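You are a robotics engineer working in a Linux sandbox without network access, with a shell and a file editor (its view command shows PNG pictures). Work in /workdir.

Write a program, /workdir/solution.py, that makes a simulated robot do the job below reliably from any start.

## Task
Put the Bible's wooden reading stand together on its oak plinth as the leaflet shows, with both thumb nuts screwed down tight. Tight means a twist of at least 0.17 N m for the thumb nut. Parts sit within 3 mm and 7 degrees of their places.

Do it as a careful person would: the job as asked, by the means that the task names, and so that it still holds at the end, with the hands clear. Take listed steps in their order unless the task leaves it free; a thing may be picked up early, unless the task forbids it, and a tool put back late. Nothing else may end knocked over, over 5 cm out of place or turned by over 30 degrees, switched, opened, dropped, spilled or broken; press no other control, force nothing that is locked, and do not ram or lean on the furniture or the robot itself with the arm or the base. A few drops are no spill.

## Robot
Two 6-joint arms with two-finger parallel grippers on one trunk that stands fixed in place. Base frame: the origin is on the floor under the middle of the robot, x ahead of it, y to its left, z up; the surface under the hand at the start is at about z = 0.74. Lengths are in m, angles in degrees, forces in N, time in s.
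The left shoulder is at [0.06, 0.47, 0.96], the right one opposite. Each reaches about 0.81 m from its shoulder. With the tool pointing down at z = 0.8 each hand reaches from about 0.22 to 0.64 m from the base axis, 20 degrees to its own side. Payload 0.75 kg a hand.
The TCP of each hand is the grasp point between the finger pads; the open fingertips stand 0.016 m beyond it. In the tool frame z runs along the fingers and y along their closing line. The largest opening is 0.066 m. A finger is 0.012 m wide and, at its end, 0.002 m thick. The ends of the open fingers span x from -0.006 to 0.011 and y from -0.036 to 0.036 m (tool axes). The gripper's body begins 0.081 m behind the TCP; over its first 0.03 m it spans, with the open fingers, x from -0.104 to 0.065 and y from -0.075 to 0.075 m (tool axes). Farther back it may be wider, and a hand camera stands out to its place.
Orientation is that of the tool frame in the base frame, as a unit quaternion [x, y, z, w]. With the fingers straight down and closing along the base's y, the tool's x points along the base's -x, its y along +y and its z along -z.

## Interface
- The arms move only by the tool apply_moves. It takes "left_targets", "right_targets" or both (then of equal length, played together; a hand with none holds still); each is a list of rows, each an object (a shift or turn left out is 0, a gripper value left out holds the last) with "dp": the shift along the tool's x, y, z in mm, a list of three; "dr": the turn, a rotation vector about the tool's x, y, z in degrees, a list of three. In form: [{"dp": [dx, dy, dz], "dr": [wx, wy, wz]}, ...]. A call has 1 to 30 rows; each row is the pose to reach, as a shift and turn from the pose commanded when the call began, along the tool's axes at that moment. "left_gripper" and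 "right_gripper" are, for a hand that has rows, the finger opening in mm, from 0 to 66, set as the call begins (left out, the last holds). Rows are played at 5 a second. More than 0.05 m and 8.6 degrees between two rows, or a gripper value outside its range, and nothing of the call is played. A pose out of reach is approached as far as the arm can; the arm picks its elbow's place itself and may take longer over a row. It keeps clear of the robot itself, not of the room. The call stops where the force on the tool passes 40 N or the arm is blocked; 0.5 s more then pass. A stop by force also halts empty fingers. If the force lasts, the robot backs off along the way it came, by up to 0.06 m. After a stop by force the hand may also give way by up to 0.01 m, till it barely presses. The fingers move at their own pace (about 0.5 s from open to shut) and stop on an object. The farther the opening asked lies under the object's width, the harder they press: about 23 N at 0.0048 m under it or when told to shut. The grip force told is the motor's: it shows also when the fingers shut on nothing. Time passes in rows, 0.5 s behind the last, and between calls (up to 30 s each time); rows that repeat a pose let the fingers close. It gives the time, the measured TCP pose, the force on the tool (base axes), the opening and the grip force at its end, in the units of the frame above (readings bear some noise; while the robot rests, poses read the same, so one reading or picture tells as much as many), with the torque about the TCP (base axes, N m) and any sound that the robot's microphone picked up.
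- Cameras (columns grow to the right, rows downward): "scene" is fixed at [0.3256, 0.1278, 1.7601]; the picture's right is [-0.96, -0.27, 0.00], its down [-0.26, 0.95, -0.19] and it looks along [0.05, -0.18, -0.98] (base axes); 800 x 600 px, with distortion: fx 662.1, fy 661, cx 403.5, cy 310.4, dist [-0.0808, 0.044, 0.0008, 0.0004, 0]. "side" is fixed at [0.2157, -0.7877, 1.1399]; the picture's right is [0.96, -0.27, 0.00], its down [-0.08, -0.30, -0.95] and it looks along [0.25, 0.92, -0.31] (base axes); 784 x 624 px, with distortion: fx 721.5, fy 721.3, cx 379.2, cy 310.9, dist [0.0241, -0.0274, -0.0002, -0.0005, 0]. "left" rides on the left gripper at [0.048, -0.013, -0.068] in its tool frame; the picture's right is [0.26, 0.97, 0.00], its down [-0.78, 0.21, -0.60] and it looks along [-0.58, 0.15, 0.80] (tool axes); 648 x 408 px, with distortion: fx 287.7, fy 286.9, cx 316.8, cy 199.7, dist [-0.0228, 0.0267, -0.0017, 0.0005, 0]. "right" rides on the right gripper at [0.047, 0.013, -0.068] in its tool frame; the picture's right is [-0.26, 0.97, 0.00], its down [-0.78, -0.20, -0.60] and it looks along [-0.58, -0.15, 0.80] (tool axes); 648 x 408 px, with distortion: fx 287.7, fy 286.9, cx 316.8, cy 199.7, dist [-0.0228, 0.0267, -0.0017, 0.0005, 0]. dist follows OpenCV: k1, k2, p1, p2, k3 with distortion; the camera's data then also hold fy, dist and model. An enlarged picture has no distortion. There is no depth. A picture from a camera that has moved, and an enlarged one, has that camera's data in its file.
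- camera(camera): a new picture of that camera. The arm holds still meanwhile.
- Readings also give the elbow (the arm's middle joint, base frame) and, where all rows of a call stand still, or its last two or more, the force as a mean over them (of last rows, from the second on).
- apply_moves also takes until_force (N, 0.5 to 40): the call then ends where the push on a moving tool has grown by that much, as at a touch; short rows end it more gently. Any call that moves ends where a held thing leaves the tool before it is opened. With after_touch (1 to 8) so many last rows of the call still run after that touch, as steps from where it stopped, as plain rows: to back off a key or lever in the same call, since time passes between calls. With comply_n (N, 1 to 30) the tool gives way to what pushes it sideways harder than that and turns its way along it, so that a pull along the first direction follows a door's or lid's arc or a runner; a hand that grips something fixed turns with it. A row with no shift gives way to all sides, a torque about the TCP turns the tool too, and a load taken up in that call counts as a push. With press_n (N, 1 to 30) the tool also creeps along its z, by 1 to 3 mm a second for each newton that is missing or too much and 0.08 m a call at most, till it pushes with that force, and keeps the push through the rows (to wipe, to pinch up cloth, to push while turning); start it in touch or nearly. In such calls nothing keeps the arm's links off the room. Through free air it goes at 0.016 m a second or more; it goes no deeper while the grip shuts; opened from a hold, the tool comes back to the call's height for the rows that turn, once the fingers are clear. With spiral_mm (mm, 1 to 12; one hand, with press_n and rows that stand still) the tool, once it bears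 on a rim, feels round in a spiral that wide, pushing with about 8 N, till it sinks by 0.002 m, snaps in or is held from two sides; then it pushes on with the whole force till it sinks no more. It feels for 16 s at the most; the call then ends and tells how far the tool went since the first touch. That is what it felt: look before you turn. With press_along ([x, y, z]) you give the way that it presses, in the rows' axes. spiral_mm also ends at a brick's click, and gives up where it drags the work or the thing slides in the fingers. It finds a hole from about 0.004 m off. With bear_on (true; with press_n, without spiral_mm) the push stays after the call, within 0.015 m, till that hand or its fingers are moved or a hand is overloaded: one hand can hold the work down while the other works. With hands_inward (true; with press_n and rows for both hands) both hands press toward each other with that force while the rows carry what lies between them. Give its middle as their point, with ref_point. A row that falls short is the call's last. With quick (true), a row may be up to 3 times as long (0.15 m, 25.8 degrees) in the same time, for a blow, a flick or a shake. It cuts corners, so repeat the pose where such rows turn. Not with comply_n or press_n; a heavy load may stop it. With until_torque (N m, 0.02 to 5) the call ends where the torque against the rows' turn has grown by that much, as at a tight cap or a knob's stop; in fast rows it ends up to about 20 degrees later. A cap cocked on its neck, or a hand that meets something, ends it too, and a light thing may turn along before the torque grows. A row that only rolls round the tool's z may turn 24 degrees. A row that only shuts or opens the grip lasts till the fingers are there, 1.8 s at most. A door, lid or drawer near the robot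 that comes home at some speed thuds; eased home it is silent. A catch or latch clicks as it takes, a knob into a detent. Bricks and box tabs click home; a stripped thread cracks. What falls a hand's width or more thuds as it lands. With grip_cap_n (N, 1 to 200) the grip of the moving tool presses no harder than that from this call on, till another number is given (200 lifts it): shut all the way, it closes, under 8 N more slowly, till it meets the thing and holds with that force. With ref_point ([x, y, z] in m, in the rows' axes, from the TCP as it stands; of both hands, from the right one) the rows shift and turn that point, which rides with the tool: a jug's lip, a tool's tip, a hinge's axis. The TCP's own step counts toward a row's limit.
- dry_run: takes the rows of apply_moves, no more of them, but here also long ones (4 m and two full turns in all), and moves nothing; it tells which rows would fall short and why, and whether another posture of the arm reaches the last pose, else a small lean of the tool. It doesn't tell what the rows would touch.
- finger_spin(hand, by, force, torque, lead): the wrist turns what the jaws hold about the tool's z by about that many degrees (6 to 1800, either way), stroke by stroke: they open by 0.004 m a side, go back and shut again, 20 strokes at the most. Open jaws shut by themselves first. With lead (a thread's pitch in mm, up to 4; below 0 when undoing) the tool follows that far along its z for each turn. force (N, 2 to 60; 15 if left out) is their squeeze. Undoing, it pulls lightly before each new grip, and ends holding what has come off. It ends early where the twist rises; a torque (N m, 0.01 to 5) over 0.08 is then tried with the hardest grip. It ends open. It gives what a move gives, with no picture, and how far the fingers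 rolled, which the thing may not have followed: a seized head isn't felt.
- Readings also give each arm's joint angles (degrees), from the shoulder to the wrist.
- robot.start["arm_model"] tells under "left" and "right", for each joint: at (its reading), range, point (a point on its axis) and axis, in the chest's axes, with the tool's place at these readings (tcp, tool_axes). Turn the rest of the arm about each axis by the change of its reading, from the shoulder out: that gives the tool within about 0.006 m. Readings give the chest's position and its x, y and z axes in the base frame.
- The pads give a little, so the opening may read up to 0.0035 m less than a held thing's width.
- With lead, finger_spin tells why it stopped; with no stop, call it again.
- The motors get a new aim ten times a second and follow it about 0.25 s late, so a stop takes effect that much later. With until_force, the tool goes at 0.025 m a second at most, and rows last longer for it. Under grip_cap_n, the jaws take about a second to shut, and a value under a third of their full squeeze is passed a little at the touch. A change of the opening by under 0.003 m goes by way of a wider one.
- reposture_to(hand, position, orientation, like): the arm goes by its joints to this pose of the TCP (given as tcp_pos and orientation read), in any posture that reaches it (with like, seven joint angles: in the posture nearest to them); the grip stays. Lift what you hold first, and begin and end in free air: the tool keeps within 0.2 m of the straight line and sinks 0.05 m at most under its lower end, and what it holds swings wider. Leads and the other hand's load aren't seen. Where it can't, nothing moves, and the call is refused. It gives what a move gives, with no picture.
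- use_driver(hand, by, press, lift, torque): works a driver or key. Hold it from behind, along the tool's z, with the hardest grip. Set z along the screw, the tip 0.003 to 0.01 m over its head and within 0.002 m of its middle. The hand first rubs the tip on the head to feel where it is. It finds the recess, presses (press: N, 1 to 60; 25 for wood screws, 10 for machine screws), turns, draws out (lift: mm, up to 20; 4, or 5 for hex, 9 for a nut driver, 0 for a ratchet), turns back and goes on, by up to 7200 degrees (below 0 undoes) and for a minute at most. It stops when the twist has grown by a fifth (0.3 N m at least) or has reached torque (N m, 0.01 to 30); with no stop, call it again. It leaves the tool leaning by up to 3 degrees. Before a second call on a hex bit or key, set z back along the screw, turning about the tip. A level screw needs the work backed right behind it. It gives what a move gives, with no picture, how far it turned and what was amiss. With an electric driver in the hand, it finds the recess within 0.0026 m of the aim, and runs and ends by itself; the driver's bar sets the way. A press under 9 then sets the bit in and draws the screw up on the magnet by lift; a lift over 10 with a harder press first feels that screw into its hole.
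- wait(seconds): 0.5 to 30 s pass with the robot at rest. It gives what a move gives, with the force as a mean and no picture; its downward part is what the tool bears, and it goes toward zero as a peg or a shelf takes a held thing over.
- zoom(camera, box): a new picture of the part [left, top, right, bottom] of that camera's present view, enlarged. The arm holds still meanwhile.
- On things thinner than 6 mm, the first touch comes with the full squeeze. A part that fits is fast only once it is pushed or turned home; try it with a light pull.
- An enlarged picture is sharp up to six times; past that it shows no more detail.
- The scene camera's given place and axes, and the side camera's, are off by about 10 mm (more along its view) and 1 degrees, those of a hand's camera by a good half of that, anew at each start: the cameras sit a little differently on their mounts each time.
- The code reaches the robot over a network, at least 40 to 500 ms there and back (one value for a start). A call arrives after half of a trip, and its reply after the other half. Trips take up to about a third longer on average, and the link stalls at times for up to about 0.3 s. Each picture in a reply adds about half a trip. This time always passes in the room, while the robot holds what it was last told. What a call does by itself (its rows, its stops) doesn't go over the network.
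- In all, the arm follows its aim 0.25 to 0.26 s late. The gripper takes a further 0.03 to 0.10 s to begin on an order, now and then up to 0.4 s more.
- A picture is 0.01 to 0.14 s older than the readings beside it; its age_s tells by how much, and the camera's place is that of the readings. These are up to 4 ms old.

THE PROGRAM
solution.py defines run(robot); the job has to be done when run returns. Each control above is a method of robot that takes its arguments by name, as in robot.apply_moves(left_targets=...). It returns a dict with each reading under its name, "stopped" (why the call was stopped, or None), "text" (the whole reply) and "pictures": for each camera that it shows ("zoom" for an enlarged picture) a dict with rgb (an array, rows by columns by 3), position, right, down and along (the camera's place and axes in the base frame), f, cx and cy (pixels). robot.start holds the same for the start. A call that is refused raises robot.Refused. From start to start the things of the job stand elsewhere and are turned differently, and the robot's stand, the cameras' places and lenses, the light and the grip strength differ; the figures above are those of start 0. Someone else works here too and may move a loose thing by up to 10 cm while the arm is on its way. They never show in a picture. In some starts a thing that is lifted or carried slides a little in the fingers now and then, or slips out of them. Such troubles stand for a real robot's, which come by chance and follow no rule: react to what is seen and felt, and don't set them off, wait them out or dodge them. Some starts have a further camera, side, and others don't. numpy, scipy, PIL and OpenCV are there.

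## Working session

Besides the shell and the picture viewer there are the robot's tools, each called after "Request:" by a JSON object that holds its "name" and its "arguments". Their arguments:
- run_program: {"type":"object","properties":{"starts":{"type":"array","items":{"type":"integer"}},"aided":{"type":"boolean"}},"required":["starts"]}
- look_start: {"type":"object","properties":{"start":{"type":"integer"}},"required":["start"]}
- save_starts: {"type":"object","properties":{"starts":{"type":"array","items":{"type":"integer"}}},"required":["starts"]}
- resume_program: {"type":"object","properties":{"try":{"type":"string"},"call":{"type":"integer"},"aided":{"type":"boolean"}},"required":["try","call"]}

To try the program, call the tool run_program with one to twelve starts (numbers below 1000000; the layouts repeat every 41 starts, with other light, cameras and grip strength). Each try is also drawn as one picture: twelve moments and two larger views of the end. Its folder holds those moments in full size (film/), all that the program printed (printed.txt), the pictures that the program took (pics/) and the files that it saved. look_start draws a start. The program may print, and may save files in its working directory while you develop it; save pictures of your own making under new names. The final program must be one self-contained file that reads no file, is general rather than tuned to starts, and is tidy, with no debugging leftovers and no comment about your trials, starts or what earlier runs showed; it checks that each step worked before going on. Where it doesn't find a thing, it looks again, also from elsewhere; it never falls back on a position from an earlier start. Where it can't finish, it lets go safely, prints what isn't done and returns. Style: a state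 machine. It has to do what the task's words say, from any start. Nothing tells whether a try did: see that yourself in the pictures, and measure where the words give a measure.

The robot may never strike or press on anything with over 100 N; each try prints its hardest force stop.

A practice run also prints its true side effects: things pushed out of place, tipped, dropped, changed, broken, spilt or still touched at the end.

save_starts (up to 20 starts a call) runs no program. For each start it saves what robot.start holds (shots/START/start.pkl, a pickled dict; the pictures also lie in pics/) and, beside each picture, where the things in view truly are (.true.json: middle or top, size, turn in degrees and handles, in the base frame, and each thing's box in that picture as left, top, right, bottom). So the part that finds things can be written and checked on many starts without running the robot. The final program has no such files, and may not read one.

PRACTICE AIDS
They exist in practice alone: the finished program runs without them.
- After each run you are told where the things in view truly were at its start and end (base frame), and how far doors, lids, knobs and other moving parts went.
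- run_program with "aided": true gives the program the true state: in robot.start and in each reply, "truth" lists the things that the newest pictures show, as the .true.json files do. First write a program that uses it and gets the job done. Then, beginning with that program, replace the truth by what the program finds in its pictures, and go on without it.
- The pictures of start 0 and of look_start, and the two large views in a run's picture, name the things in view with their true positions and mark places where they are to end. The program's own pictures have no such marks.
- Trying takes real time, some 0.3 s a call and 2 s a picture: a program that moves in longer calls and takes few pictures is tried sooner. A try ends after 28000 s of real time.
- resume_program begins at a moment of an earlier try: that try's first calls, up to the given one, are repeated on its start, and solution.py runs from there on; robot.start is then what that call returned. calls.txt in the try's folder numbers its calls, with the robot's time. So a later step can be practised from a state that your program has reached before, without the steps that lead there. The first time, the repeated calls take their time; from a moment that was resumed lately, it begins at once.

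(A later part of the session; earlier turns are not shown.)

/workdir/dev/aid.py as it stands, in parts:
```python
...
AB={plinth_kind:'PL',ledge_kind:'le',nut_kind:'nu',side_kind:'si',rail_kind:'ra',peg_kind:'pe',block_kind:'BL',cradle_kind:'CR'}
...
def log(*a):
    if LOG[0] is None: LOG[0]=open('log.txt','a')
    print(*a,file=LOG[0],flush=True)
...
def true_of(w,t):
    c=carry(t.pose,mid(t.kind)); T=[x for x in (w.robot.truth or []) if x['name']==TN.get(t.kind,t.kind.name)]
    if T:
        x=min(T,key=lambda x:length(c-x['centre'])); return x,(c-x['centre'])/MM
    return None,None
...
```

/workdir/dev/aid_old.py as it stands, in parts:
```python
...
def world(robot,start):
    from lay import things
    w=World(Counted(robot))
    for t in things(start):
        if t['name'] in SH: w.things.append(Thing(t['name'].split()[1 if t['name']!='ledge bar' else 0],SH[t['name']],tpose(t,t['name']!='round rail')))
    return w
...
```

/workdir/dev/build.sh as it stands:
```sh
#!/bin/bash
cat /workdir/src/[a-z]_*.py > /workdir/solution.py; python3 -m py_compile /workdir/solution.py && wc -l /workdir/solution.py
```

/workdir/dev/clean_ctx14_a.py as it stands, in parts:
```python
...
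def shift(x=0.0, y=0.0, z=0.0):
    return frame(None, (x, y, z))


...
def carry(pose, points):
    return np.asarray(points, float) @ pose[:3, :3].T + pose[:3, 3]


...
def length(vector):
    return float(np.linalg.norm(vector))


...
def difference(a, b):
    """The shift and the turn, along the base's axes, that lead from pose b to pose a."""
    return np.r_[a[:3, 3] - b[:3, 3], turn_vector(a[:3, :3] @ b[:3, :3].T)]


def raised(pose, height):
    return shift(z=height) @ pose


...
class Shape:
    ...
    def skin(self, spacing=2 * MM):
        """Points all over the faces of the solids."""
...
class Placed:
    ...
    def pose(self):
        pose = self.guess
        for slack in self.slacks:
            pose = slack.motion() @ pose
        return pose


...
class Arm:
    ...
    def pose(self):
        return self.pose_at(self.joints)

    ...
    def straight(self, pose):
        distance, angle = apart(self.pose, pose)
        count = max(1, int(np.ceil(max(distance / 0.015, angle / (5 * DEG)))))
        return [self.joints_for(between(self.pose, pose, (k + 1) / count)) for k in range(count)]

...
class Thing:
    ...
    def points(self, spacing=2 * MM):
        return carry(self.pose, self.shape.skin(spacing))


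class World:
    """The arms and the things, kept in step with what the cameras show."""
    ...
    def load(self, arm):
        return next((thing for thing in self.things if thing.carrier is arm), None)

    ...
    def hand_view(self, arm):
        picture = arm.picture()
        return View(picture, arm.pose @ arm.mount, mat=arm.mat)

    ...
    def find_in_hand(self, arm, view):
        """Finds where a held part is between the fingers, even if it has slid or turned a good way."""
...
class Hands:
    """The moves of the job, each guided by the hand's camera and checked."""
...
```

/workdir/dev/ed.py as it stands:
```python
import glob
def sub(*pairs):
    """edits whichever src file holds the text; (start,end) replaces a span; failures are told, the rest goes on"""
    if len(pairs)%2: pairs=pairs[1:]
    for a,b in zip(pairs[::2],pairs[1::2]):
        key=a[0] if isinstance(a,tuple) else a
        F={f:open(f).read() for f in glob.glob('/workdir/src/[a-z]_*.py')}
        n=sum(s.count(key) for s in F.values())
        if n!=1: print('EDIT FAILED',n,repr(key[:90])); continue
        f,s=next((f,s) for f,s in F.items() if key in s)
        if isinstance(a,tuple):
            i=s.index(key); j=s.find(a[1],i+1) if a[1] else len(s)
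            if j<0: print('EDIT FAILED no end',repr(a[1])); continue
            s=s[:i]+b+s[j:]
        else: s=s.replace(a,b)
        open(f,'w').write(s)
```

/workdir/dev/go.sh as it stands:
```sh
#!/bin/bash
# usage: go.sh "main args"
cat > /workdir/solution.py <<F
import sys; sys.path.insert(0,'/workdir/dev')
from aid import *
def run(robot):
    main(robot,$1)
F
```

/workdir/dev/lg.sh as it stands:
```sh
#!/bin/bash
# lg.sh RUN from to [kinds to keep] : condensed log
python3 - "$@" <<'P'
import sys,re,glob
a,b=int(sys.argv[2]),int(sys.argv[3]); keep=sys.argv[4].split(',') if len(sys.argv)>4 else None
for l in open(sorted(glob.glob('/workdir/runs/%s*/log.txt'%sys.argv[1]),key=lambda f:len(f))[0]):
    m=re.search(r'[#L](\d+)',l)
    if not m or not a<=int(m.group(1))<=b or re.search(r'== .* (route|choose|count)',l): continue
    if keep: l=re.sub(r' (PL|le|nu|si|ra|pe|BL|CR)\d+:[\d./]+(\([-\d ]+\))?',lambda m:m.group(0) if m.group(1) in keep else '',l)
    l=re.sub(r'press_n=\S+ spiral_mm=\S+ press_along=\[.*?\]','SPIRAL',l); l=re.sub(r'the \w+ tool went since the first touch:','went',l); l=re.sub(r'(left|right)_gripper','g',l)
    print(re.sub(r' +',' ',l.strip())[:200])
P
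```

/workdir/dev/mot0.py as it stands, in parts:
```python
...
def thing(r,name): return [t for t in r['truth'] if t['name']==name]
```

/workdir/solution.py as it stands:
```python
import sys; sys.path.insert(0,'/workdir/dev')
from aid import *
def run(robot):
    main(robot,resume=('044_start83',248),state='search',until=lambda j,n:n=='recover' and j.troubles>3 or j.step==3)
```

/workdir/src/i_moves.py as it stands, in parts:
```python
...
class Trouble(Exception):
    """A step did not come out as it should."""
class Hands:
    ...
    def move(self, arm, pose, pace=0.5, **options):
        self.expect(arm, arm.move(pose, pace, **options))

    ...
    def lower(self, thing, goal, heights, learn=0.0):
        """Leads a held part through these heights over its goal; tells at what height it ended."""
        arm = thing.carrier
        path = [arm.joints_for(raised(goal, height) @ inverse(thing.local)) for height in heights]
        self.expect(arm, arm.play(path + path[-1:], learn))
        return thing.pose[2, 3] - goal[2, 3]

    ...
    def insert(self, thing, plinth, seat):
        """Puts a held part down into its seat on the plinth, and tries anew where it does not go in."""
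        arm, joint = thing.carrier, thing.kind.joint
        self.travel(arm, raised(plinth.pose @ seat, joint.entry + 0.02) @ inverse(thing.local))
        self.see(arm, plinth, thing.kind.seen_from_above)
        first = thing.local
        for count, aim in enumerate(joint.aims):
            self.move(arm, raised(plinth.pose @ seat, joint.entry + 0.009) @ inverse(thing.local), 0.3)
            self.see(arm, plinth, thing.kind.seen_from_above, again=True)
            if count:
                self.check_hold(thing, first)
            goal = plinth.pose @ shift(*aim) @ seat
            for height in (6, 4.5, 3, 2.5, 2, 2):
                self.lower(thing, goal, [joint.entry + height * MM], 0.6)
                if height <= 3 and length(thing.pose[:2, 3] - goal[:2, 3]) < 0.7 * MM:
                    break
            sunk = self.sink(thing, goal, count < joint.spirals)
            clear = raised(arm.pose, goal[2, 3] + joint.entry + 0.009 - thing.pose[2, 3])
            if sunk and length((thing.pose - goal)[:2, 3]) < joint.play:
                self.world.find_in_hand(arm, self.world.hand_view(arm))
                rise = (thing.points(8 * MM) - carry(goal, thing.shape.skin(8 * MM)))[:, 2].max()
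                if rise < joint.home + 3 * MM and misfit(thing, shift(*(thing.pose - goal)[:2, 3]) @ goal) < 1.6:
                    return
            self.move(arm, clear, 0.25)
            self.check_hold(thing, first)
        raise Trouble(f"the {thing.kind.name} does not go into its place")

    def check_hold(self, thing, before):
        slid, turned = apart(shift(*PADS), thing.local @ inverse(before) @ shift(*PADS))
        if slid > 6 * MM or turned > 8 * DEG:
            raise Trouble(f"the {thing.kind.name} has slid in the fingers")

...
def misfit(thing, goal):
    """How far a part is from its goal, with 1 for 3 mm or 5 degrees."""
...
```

View /tmp/m.png

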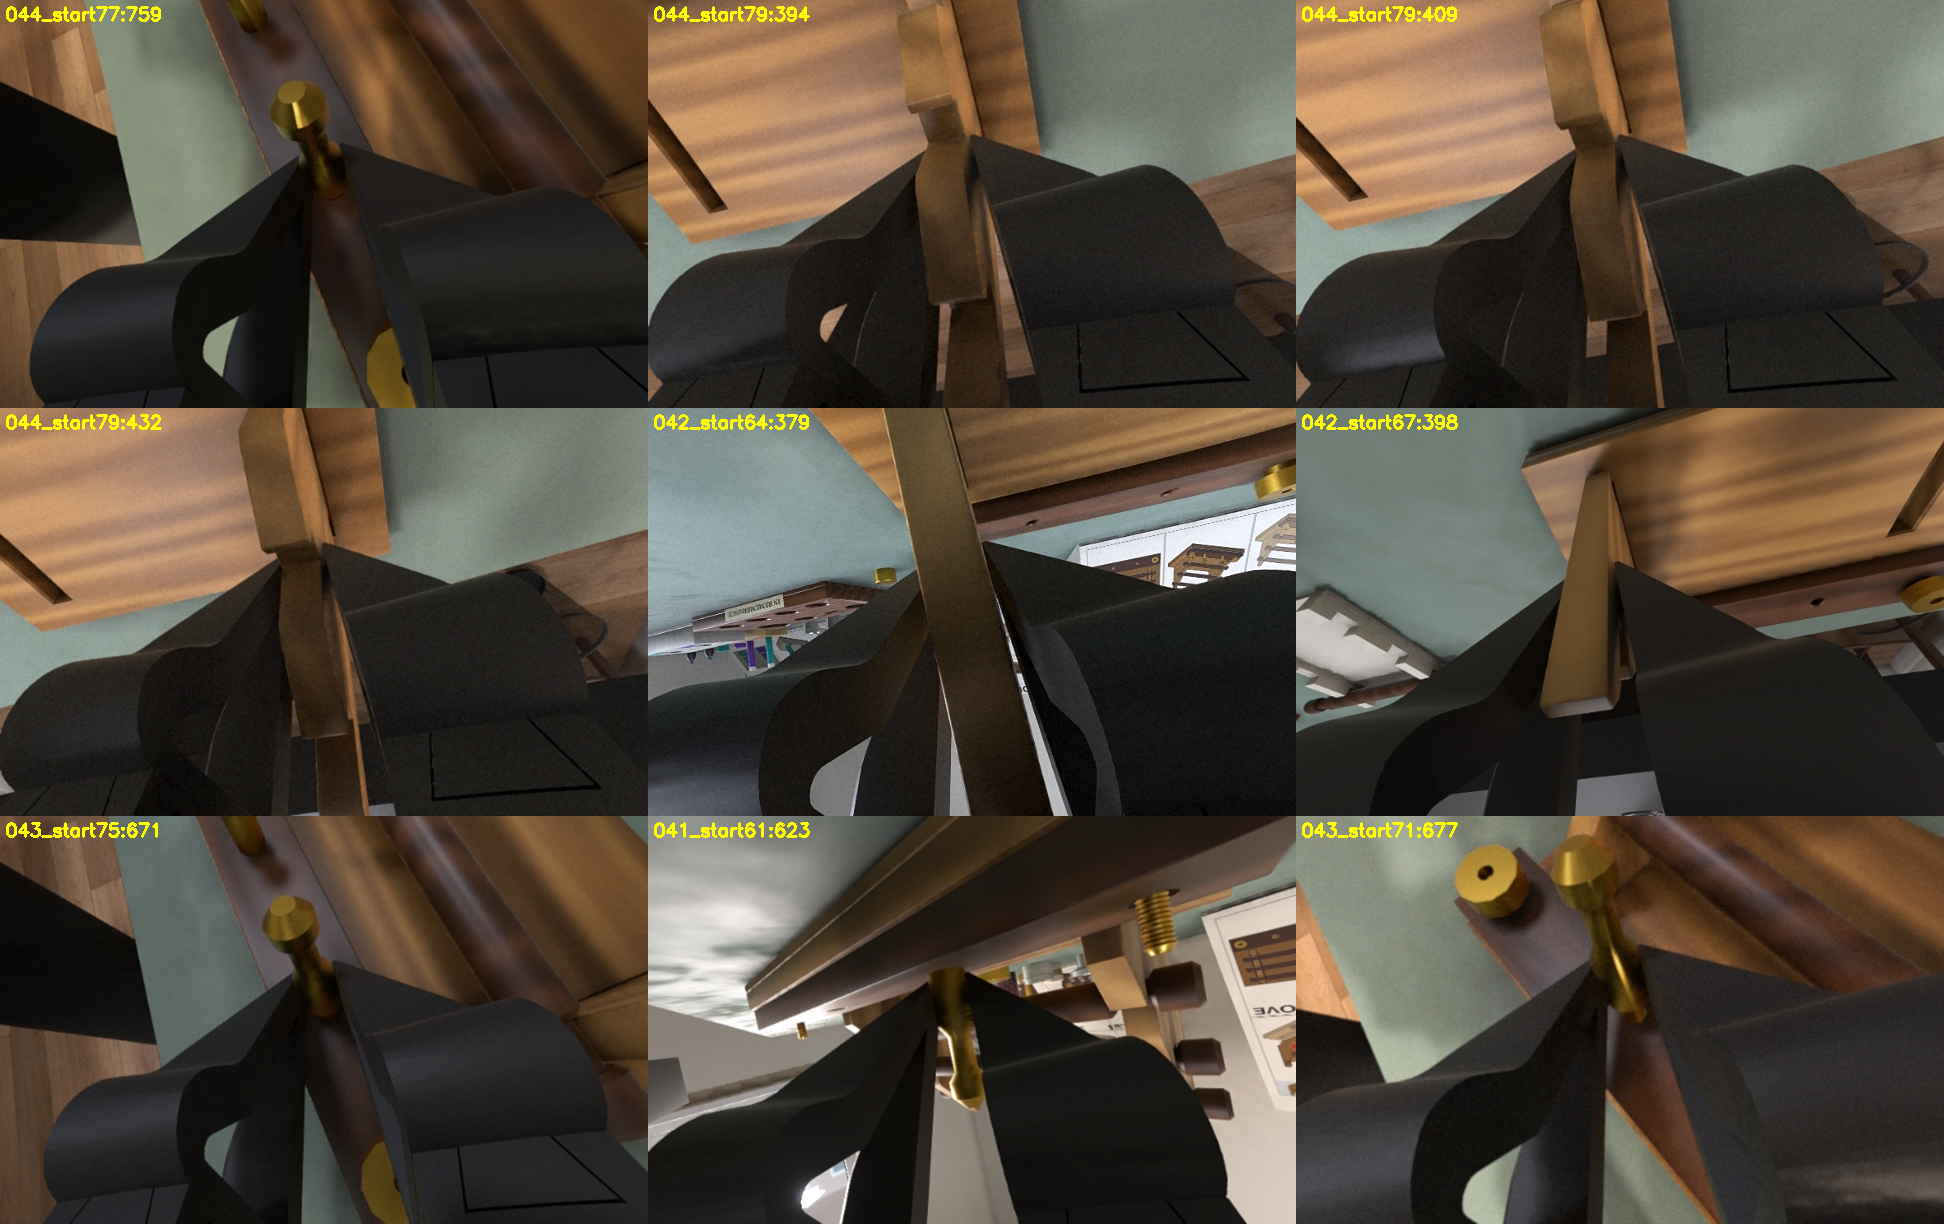

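```bash
cd /workdir; cat src/e_arm.py
```

```text
# -------------------------------------------------------------------- arms

UPPER_ARM, UPPER_BEND, FOREARM, HAND = 0.3059, 11.31 * DEG, 0.3, 0.2
LOWEST = np.array([-175, -104, 2, -175, -105, -175]) * DEG
HIGHEST = np.array([175, 70, 178, 175, 126, 175]) * DEG
# How far each soft joint hangs from its command, and how far friction holds it back.
SAG = np.array([0, 0.6, -0.3, -0.1, 0.9, 0]) * DEG
PLAY = np.array([0.1, 0.7, 0.25, 0.1, 0.15, 0.1]) * DEG
# How large the errors of the six joint readings and of the arm's place may be.
ERROR_SIZES = np.r_[np.array([1.2, 0.7, 0.7, 3.5, 1.5, 1.5]) * DEG, np.array([13, 13, 7]) * MM]
DOWN = np.diag([-1.0, 1.0, -1.0])
WIDE = 0.066


def about_y(angle):
    c, s = np.cos(angle), np.sin(angle)
    return np.array([[c, 0, s], [0, 1, 0], [-s, 0, c]])


def about_z(angle):
    c, s = np.cos(angle), np.sin(angle)
    return np.array([[c, -s, 0], [s, c, 0], [0, 0, 1]])


class Arm:
    """One arm. Its poses are true ones: the readings less the errors that its camera has shown."""

    def __init__(self, robot, name):
        self.robot, self.name = robot, name
        self.side = 1 if name == "left" else -1
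        self.shoulder = np.array([0.06, 0.47 * self.side, 0.96])
        self.mount, self.mount_support = nominal_mount(self.side), 0.5
        self.errors, self.doubt = np.zeros(9), np.diag(ERROR_SIZES ** 2)
        self.residue = np.eye(4)
        self.mat, self.grasp = None, None
        self.rest = frame(DOWN, (0.32, 0.58 * self.side, 1.03))
        self.take(robot.start)
        self.forget_command()
        self.told_mount = inverse(self.read) @ camera_pose(robot.start["pictures"][name])

    def take(self, reply):
        self.reply = reply
        rotation = Rotation.from_quat(reply[self.name + "_orientation"]).as_matrix()
        self.read = frame(rotation, reply[self.name + "_tcp_pos"])
        self.opening = reply[self.name + "_opening"]
        told = np.delete(reply[self.name + "_joint angles"], 2) * DEG
        self.joints = told + wrap(self.solve(self.read, np.sign(told[4]))[0] - told)

    def forget_command(self):
        self.command, self.trend = self.joints - SAG, np.zeros(6)

    @property
    def pose(self):
        return self.pose_at(self.joints)

    def modelled(self, joints, errors):
        return shift(*errors[6:]) @ self.links(joints + errors[:6])[2]

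    def pose_at(self, joints):
        return self.modelled(joints, self.errors) @ self.residue

    def reach(self, pose):
        """The joint readings for a true pose, and how much of the arm's length is to spare."""
        joints, spare = self.solve(shift(*-self.errors[6:]) @ pose @ inverse(self.residue))
        return joints - self.errors[:6], spare

    def joints_for(self, pose):
        return self.reach(pose)[0]

    def sensitivity(self):
        here = self.modelled(self.joints, self.errors)
        return np.array([difference(self.modelled(self.joints, self.errors + 1e-5 * step), here)
                         for step in np.eye(9)]).T / 1e-5

    def slack(self):
        """What is unknown about the hand's true pose."""
        sensitivity = self.sensitivity()
        slack = Slack(self.pose[:3, 3], 1.2, 0.35)
        slack.scale = np.linalg.cholesky(sensitivity @ self.doubt @ sensitivity.T + slack.scale ** 2)
        return slack

    def learn(self, slack):
        """Takes in where a picture has shown the hand to be."""
        seen = slack.motion() @ self.pose
        expected = slack.scale @ slack.scale.T
        gain = self.doubt @ self.sensitivity().T @ np.linalg.inv(expected)
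        self.errors = self.errors + gain @ difference(seen, self.modelled(self.joints, self.errors))
        self.doubt = self.doubt - gain @ (expected - slack.scale @ slack.doubt @ slack.scale.T) @ gain.T
        self.doubt += 0.004 * np.diag(ERROR_SIZES ** 2)
        self.residue = inverse(self.modelled(self.joints, self.errors)) @ seen

    def links(self, joints):
        """Elbow, wrist and the tool's read pose at these joint angles."""
        waist, shoulder, elbow, roll, pitch, tool = joints
        base = about_z(-self.side * waist)
        elbow_at = self.shoulder + UPPER_ARM * base @ about_y(shoulder + UPPER_BEND)[:, 2]
        rotation = base @ about_y(shoulder + elbow)
        wrist_at = elbow_at + FOREARM * rotation[:, 2]
        rotation = rotation @ about_z(-self.side * roll) @ about_y(pitch) @ about_z(-self.side * tool)
        return elbow_at, wrist_at, frame(rotation, wrist_at + HAND * rotation[:, 2])

    def bodies(self, slacks=(), margin=3 * MM):
        """The arm as bodies that hide things; the fingers come first."""
        elbow, wrist, _ = self.links(self.joints + self.errors[:6])
        bodies = [Body(finger_shape(self.opening), self.pose, slacks, False, margin),
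                  Body(PALM, self.pose, slacks, False, 3 * margin)]
        for a, b in ((self.shoulder, elbow), (elbow, wrist)):
            axes = np.array([*across(unit(b - a)), unit(b - a)]).T
            bodies.append(Body(LINK, frame(axes, a + self.errors[6:]), measured=False))
        return bodies

    def solve(self, read, bend=1):
        """The joint angles for a read pose, and how much of the arm's length is to spare."""
        wrist = read[:3, 3] - HAND * read[:3, 2] - self.shoulder
        cosine = (wrist @ wrist - UPPER_ARM ** 2 - FOREARM ** 2) / (2 * UPPER_ARM * FOREARM)
        elbow = np.arccos(np.clip(cosine, -1, 1))
        upper = np.arctan2(np.hypot(*wrist[:2]), wrist[2]) - np.arctan2(
            FOREARM * np.sin(elbow), UPPER_ARM + FOREARM * np.cos(elbow))
        rest = (about_z(heading(wrist)) @ about_y(upper + elbow)).T @ read[:3, :3]
        joints = np.array([-self.side * heading(wrist), upper - UPPER_BEND, elbow + UPPER_BEND,
                           -self.side * np.arctan2(bend * rest[1, 2], bend * rest[0, 2]),
                           bend * np.arccos(np.clip(rest[2, 2], -1, 1)),
                           -self.side * np.arctan2(bend * rest[2, 1], -bend * rest[2, 0])])
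        return joints, UPPER_ARM + FOREARM - length(wrist)

    def rows(self, commands):
        back = inverse(self.links(self.command)[2])
        steps = [back @ self.links(command)[2] for command in commands]
        return [{"dp": (step[:3, 3] / MM).tolist(), "dr": (turn_vector(step[:3, :3]) / DEG).tolist()}
                for step in steps]

    def play(self, path, learn=0.6, opening=None, **options):
        """Runs through a few sets of joint angles, leading each joint by its friction."""
        commands, last = [], self.joints
        distance, angle = apart(self.links(self.command + SAG)[2], self.links(path[0])[2])
        lead_in = np.linspace(last, path[0], 2 + int(max(distance / 0.042, angle / (7.5 * DEG))))[1:-1]
        for joints in [*lead_in, *path]:
            self.trend = np.clip(self.trend + (joints - last) / (0.15 * DEG), -1, 1)
            commands.append(joints - SAG + self.trend * PLAY)
            last = joints
        if opening is not None:
            options[self.name + "_gripper"] = float(np.clip(opening / MM, 0, 66))
        reply = self.robot.apply_moves(**{self.name + "_targets": self.rows(commands)}, **options)
        self.take(reply)
        self.command = commands[-1] - learn * np.clip(last - self.joints, -DEG, DEG)
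        short = "out of reach" in reply["text"] and apart(self.pose, self.pose_at(last))[0] > 12 * MM
        if reply["stopped"] or short:
            self.forget_command()
        return reply["stopped"] or (short and "kept short of its aim")

    def follow(self, path, pace=1.0, **options):
        """Goes through sets of joint angles in rows of a fitting size; tells why it was stopped."""
        corners = [self.joints, *path]
        fine = np.vstack([np.linspace(a, b, 2 + int(np.abs(b - a).max() / (2 * DEG))) for a, b in zip(corners, path)])
        poses = [self.links(joints)[2] for joints in fine]
        gone = np.cumsum([0] + [max(d / 0.032, a / (6.5 * DEG), 1e-6) for d, a in map(apart, poses, poses[1:])])
        marks = np.linspace(0, gone[-1], 2 + int(gone[-1] / pace))[1:]
        rows = [np.array([np.interp(mark, gone, angles) for angles in fine.T]) for mark in [*marks, gone[-1]]]
        for k in range(0, len(rows), 28):
            stopped = self.play(rows[k:k + 28], learn=0.4 if k + 28 >= len(rows) else 0, **options)
            if stopped:
                return stopped
        return None

    def straight(self, pose):
        distance, angle = apart(self.pose, pose)
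        count = max(1, int(np.ceil(max(distance / 0.015, angle / (5 * DEG)))))
        return [self.joints_for(between(self.pose, pose, (k + 1) / count)) for k in range(count)]

    def move(self, pose, pace=0.5, **options):
        return self.follow(self.straight(pose), pace, **options)

    def grip(self, opening, **options):
        options[self.name + "_gripper"] = float(np.clip(opening / MM, 0, 66))
        self.take(self.robot.apply_moves(**{self.name + "_targets": [{}, {}]}, **options))

    def roll(self, angle, sink=0.0, step=23 * DEG, **options):
        """Turns the last joint alone to an angle while sinking along the fingers; tells why it was stopped."""
        twist = -self.side * (angle - self.command[5])
        count = max(1, int(np.ceil(abs(twist) / step)))
        shares = [k / count for k in range(1, count + 1)]
        rows = [{"dp": [0, 0, share * sink / MM], "dr": [0, 0, share * twist / DEG]} for share in shares]
        reply = self.robot.apply_moves(**{self.name + "_targets": rows}, **options)
        self.take(reply)
        if reply["stopped"]:
            self.forget_command()
        else:
            self.command = np.r_[self.solve(self.links(self.command)[2] @ shift(z=sink))[0][:5], angle]
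        return reply["stopped"]

    def feel_in(self, newtons, millimetres):
        """Presses straight down and feels round in a spiral till the load sinks in."""
        self.take(self.robot.apply_moves(**{self.name + "_targets": [{}, {}]}, press_n=newtons, spiral_mm=millimetres,
                                         press_along=(-self.pose[2, :3]).tolist()))
        self.forget_command()

    @property
    def borne(self):
        """Whether something pushes the hand up harder than the joints' friction would."""
        return self.reply[self.name + "_wrist_force"][2] > 9

    @property
    def twist(self):
        """The torque with which the hand turns something clockwise round its fingers."""
        return -float(self.read[:3, 2] @ self.reply[self.name + "_wrist_torque"])

    def picture(self):
        """A picture of the hand's camera, whose place also tells where the arm has crept to."""
        picture = self.robot.camera(camera=self.name)["pictures"][self.name]
        self.read = camera_pose(picture) @ inverse(self.told_mount)
        self.joints = self.joints + wrap(self.solve(self.read, np.sign(self.joints[4]))[0] - self.joints)
        return picture
```

```bash
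cd /workdir/dev; cat > /tmp/e.py <<'E'
from ed import sub
sub(('''            if sunk and length((thing.pose - goal)[:2, 3]) < joint.play:
''','''    def check_hold'''),'''            if sunk and length((thing.pose - goal)[:2, 3]) < joint.play and self.sits(thing, goal):
                return
            self.move(arm, raised(arm.pose, goal[2, 3] + joint.entry + 0.009 - thing.pose[2, 3]), 0.25)
            self.check_hold(thing, first)
        raise Trouble(f"the {thing.kind.name} does not go into its place")

    def sits(self, thing, goal):
        """Tells whether a part that has sunk is in its seat. One that has turned in the fingers is set straight."""
        arm, joint = thing.carrier, thing.kind.joint
        for straightened in (False, True):
            self.world.find_in_hand(arm, self.world.hand_view(arm))
            x, y, height = (thing.pose - goal)[:3, 3]
            rise = (thing.points(8 * MM) - carry(goal, thing.shape.skin(8 * MM)))[:, 2].max()
            if rise < joint.home + 3 * MM and misfit(thing, shift(x, y) @ goal) < 1.6:
                return True
            if straightened or height > joint.home + 2 * MM:
                return False
            self.lower(thing, shift(x, y) @ goal, np.linspace(height + MM, -3.5 * MM, 6))

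''')
sub('''            clear = raised(arm.pose, goal[2, 3] + joint.entry + 0.009 - thing.pose[2, 3])
''','')
E
./py /tmp/e.py; sed -n '/def insert/,/def sink/p' ../src/i_moves.py
```

```text
    def insert(self, thing, plinth, seat):
        """Puts a held part down into its seat on the plinth, and tries anew where it does not go in."""
        arm, joint = thing.carrier, thing.kind.joint
        self.travel(arm, raised(plinth.pose @ seat, joint.entry + 0.02) @ inverse(thing.local))
        self.see(arm, plinth, thing.kind.seen_from_above)
        first = thing.local
        for count, aim in enumerate(joint.aims):
            self.move(arm, raised(plinth.pose @ seat, joint.entry + 0.009) @ inverse(thing.local), 0.3)
            self.see(arm, plinth, thing.kind.seen_from_above, again=True)
            if count:
                self.check_hold(thing, first)
            goal = plinth.pose @ shift(*aim) @ seat
            for height in (6, 4.5, 3, 2.5, 2, 2):
                self.lower(thing, goal, [joint.entry + height * MM], 0.6)
                if height <= 3 and length(thing.pose[:2, 3] - goal[:2, 3]) < 0.7 * MM:
                    break
            sunk = self.sink(thing, goal, count < joint.spirals)
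            if sunk and length((thing.pose - goal)[:2, 3]) < joint.play and self.sits(thing, goal):
                return
            self.move(arm, raised(arm.pose, goal[2, 3] + joint.entry + 0.009 - thing.pose[2, 3]), 0.25)
            self.check_hold(thing, first)
        raise Trouble(f"the {thing.kind.name} does not go into its place")

    def sits(self, thing, goal):
        """Tells whether a part that has sunk is in its seat. One that has turned in the fingers is set straight."""
        arm, joint = thing.carrier, thing.kind.joint
        for straightened in (False, True):
            self.world.find_in_hand(arm, self.world.hand_view(arm))
            x, y, height = (thing.pose - goal)[:3, 3]
            rise = (thing.points(8 * MM) - carry(goal, thing.shape.skin(8 * MM)))[:, 2].max()
            if rise < joint.home + 3 * MM and misfit(thing, shift(x, y) @ goal) < 1.6:
                return True
            if straightened or height > joint.home + 2 * MM:
                return False
            self.lower(thing, shift(x, y) @ goal, np.linspace(height + MM, -3.5 * MM, 6))

    def check_hold(self, thing, before):
        slid, turned = apart(shift(*PADS), thing.local @ inverse(before) @ shift(*PADS))
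        if slid > 6 * MM or turned > 8 * DEG:
            raise Trouble(f"the {thing.kind.name} has slid in the fingers")

    def sink(self, thing, goal, feel):
```

```bash
cd /workdir/dev; cat > /tmp/e.py <<'E'
from ed import sub
sub('''            if sunk and length((thing.pose - goal)[:2, 3]) < joint.play and self.sits(thing, goal):
                return
            self.move(arm, raised(arm.pose, goal[2, 3] + joint.entry + 0.009 - thing.pose[2, 3]), 0.25)
''','''            lift = goal[2, 3] + joint.entry + 0.009 - thing.pose[2, 3]
            if sunk and length((thing.pose - goal)[:2, 3]) < joint.play and self.sits(thing, goal):
                return
            self.move(arm, raised(arm.pose, lift), 0.25)
''')
E
./py /tmp/e.py; cat >> aid.py <<'E'
_fih=World.find_in_hand
def fih(w,arm,view):
    t=w.load(arm); a=t.local; _fih(w,arm,view); d=difference(t.local,a); x,e=true_of(w,t)
    log('  FIH #%d'%w.robot.n,AB[t.kind],(d[:3]/MM).round(1),(d[3:]/DEG).round(1),'err',e.round(0) if x else '')
World.find_in_hand=fih
_sits=Hands.sits
def sits(self,thing,goal):
    n=self.world.robot.n; r=_sits(self,thing,goal); log('  SITS #%d'%self.world.robot.n,AB[thing.kind],r,'straightened' if self.world.robot.n>n+1 else '',((thing.pose-goal)[:3,3]/MM).round(1)); return r
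Hands.sits=sits
E
./go.sh "resume=('044_start79',378),until=lambda j,n:n=='recover' and j.troubles>3 or j.step==5"
```

```text
(no output)
```

Request:
{"name": "resume_program", "arguments": {"try": "044_start79", "call": 378, "aided": true}}

```text
start 79: the program ran to its end; ended at 807 s after 96 calls; force stops 0; side effects: none; picture: runs/046_start79/film.png
truly, at the start (base frame, m): oak plinth middle [0.568, -0.132, 0.762], turned 87.0 degrees; notched side middle [0.612, 0.126, 0.816], turned -84.0 degrees; page peg middle [0.576, 0.187, 0.775], turned -84.0 degrees; notched side middle [0.618, 0.066, 0.816], turned -84.0 degrees; page peg middle [0.632, 0.193, 0.775], turned -84.0 degrees; round rail middle [0.363, 0.193, 0.76], turned -79.0 degrees; round rail middle [0.41, 0.202, 0.76], turned -79.0 degrees; round rail middle [0.458, 0.211, 0.76], turned -79.0 degrees; ledge bar middle [0.437, -0.126, 0.747], turned -89.0 degrees; thumb nut middle [0.326, -0.11, 0.747], turned 54.0 degrees; thumb nut middle [0.367, -0.026, 0.747], turned -80.0 degrees; bread table middle [0.39, 0.61, 0.758], turned -94.0 degrees; lampstand middle [0.39, 0.54, 0.767], turned -84.0 degrees; tabernacle base middle [0.545, 0.637, 0.749], turned -90.0 degrees; basin foot middle [0.39, 0.475, 0.754], turned -90.0 degrees; bronze altar middle [0.353, 0.409, 0.758], turned -97.0 degrees
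truly, at the end (base frame, m): oak plinth middle [0.426, -0.26, 0.762], turned 84.0 degrees; notched side middle [0.396, -0.342, 0.817], turned 84.0 degrees; page peg middle [0.575, 0.188, 0.775], turned -84.0 degrees; notched side middle [0.414, -0.173, 0.817], turned 84.0 degrees; page peg middle [0.631, 0.194, 0.775], turned -84.0 degrees; round rail middle [0.363, 0.193, 0.76], turned -79.0 degrees; round rail middle [0.41, 0.202, 0.76], turned -79.0 degrees; round rail middle [0.458, 0.211, 0.76], turned -79.0 degrees; ledge bar middle [0.483, -0.266, 0.766], turned -96.0 degrees; thumb nut middle [0.473, -0.367, 0.78], turned -161.0 degrees; thumb nut middle [0.494, -0.165, 0.78], turned 93.0 degrees; lampstand middle [0.39, 0.54, 0.767], turned -84.0 degrees; bread table middle [0.39, 0.61, 0.758], turned -94.0 degrees; basin foot middle [0.39, 0.475, 0.754], turned -90.0 degrees; tin lid middle [0.615, -0.34, 0.749], turned 90.0 degrees; bronze altar middle [0.353, 0.409, 0.758], turned -97.0 degrees
HALT == #474 806s/199s route ra
```

```bash
cd /workdir/dev; ./lg.sh 046_start79 378 480 si | grep -v "^L" | grep -B3 -A1 "SINK\|SITS\|FIH\|TROUBLE" | cut -c1-170
```

```text
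#394 667s n4 r [ 368.8 -344.1 837.4] F[-4 -1 15] o11.1 tz-0.14
#395 668s n2 r [ 368.1 -344.3 837.2] F[-7 -2 2] o11.1 tz0.13
#396 672s n2 r [ 362.7 -341.9 830.2] F[2 2 3] o11.1 tz0.02 SPIRAL went [-0.0045, 0.002, -0.006] | stopped in row 2 (right hand): it sank and bears again, or is held from 
SINK #396 si True [-1. 0.3 12.9] [-6.7 2.5 3.6]
FIH #397 si [ 8.8 0.9 -2.8] [-0.7 7.1 -0.1] err [-0. 2. 2.]
SITS #397 si False [1.2 0.5 8. ]
#398 675s n4 r [ 361.7 -340.9 845. ] F[ 0 0 -10] o11.1 tz0.09
--
#407 686s n4 r [ 366.4 -340.8 832.1] F[-9 0 16] o11.1 tz-0.04
#408 688s n4 r [ 365.5 -340.3 829.9] F[-16 -3 20] o11.1 tz0.00
#409 690s n3 r [ 367. -340. 827.5] F[-10 -1 23] o11.2 tz-0.14
SINK #409 si True [-0.3 -0.5 14.3] [-4.7 2.8 -0.3]
FIH #410 si [ 1.9 -0.4 -0.4] [-0.3 2.3 -0.6] err [ 2. 3. -5.]
SITS #410 si True [-2.3 2.6 0.4]
#411 692s n2 r [ 367.1 -341.1 827.3] F[-7 -2 4] o11.1 tz0.07
--
#464 791s n4 r [ 386.6 -176.6 838.6] F[-2 0 8] o11.1 tz-0.12
#465 792s n2 r [ 386.5 -176.6 838.5] F[-3 -1 3] o11.1 tz0.03
#466 797s n2 r [ 380.3 -174.6 832. ] F[-2 -2 0] o11.1 tz0.04 SPIRAL went [-0.0053, 0.001, -0.0061] | stopped in row 2 (right hand): it sank and bears again, or is held fr
SINK #466 si True [ 0. 0.6 13.1] [-5.8 2.5 4.2]
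FIH #467 si [ 5.1 0.2 -1.3] [-0.2 4.3 0.4] err [-1. 3. -1.]
#468 800s n7 r [ 386.1 -174.8 828. ] F[-6 -4 14] o11.1 tz0.00
FIH #469 si [-0.8 0.3 -0.2] [-0.1 -0.7 -0.6] err [-1. 3. -0.]
SITS #469 si True straightened [-1.9 1.3 -0.5]
#470 803s n2 r [ 386.2 -174.7 828. ] F[-5 -4 8] o11.1 tz0.01
```

```bash
cd /workdir/dev; awk 'length>120{print FILENAME": "FNR}' ../src/*.py; ./build.sh && cp ../solution.py clean_ctx14_b.py; head -30 ../solution.py
```

```text
2593 /workdir/solution.py
import copy
import functools
import itertools
from collections import namedtuple

import cv2
import numpy as np
from scipy.ndimage import gaussian_filter
from scipy.spatial import ConvexHull
from scipy.spatial.transform import Rotation

MM = 0.001
DEG = np.pi / 180
EX, EY, EZ = np.eye(3)
TABLE = 0.74


# ---------------------------------------------------------------- geometry

def frame(rotation=None, place=(0, 0, 0)):
    pose = np.eye(4)
    if rotation is not None:
        pose[:3, :3] = rotation
    pose[:3, 3] = place
    return pose


def shift(x=0.0, y=0.0, z=0.0):
    return frame(None, (x, y, z))
```

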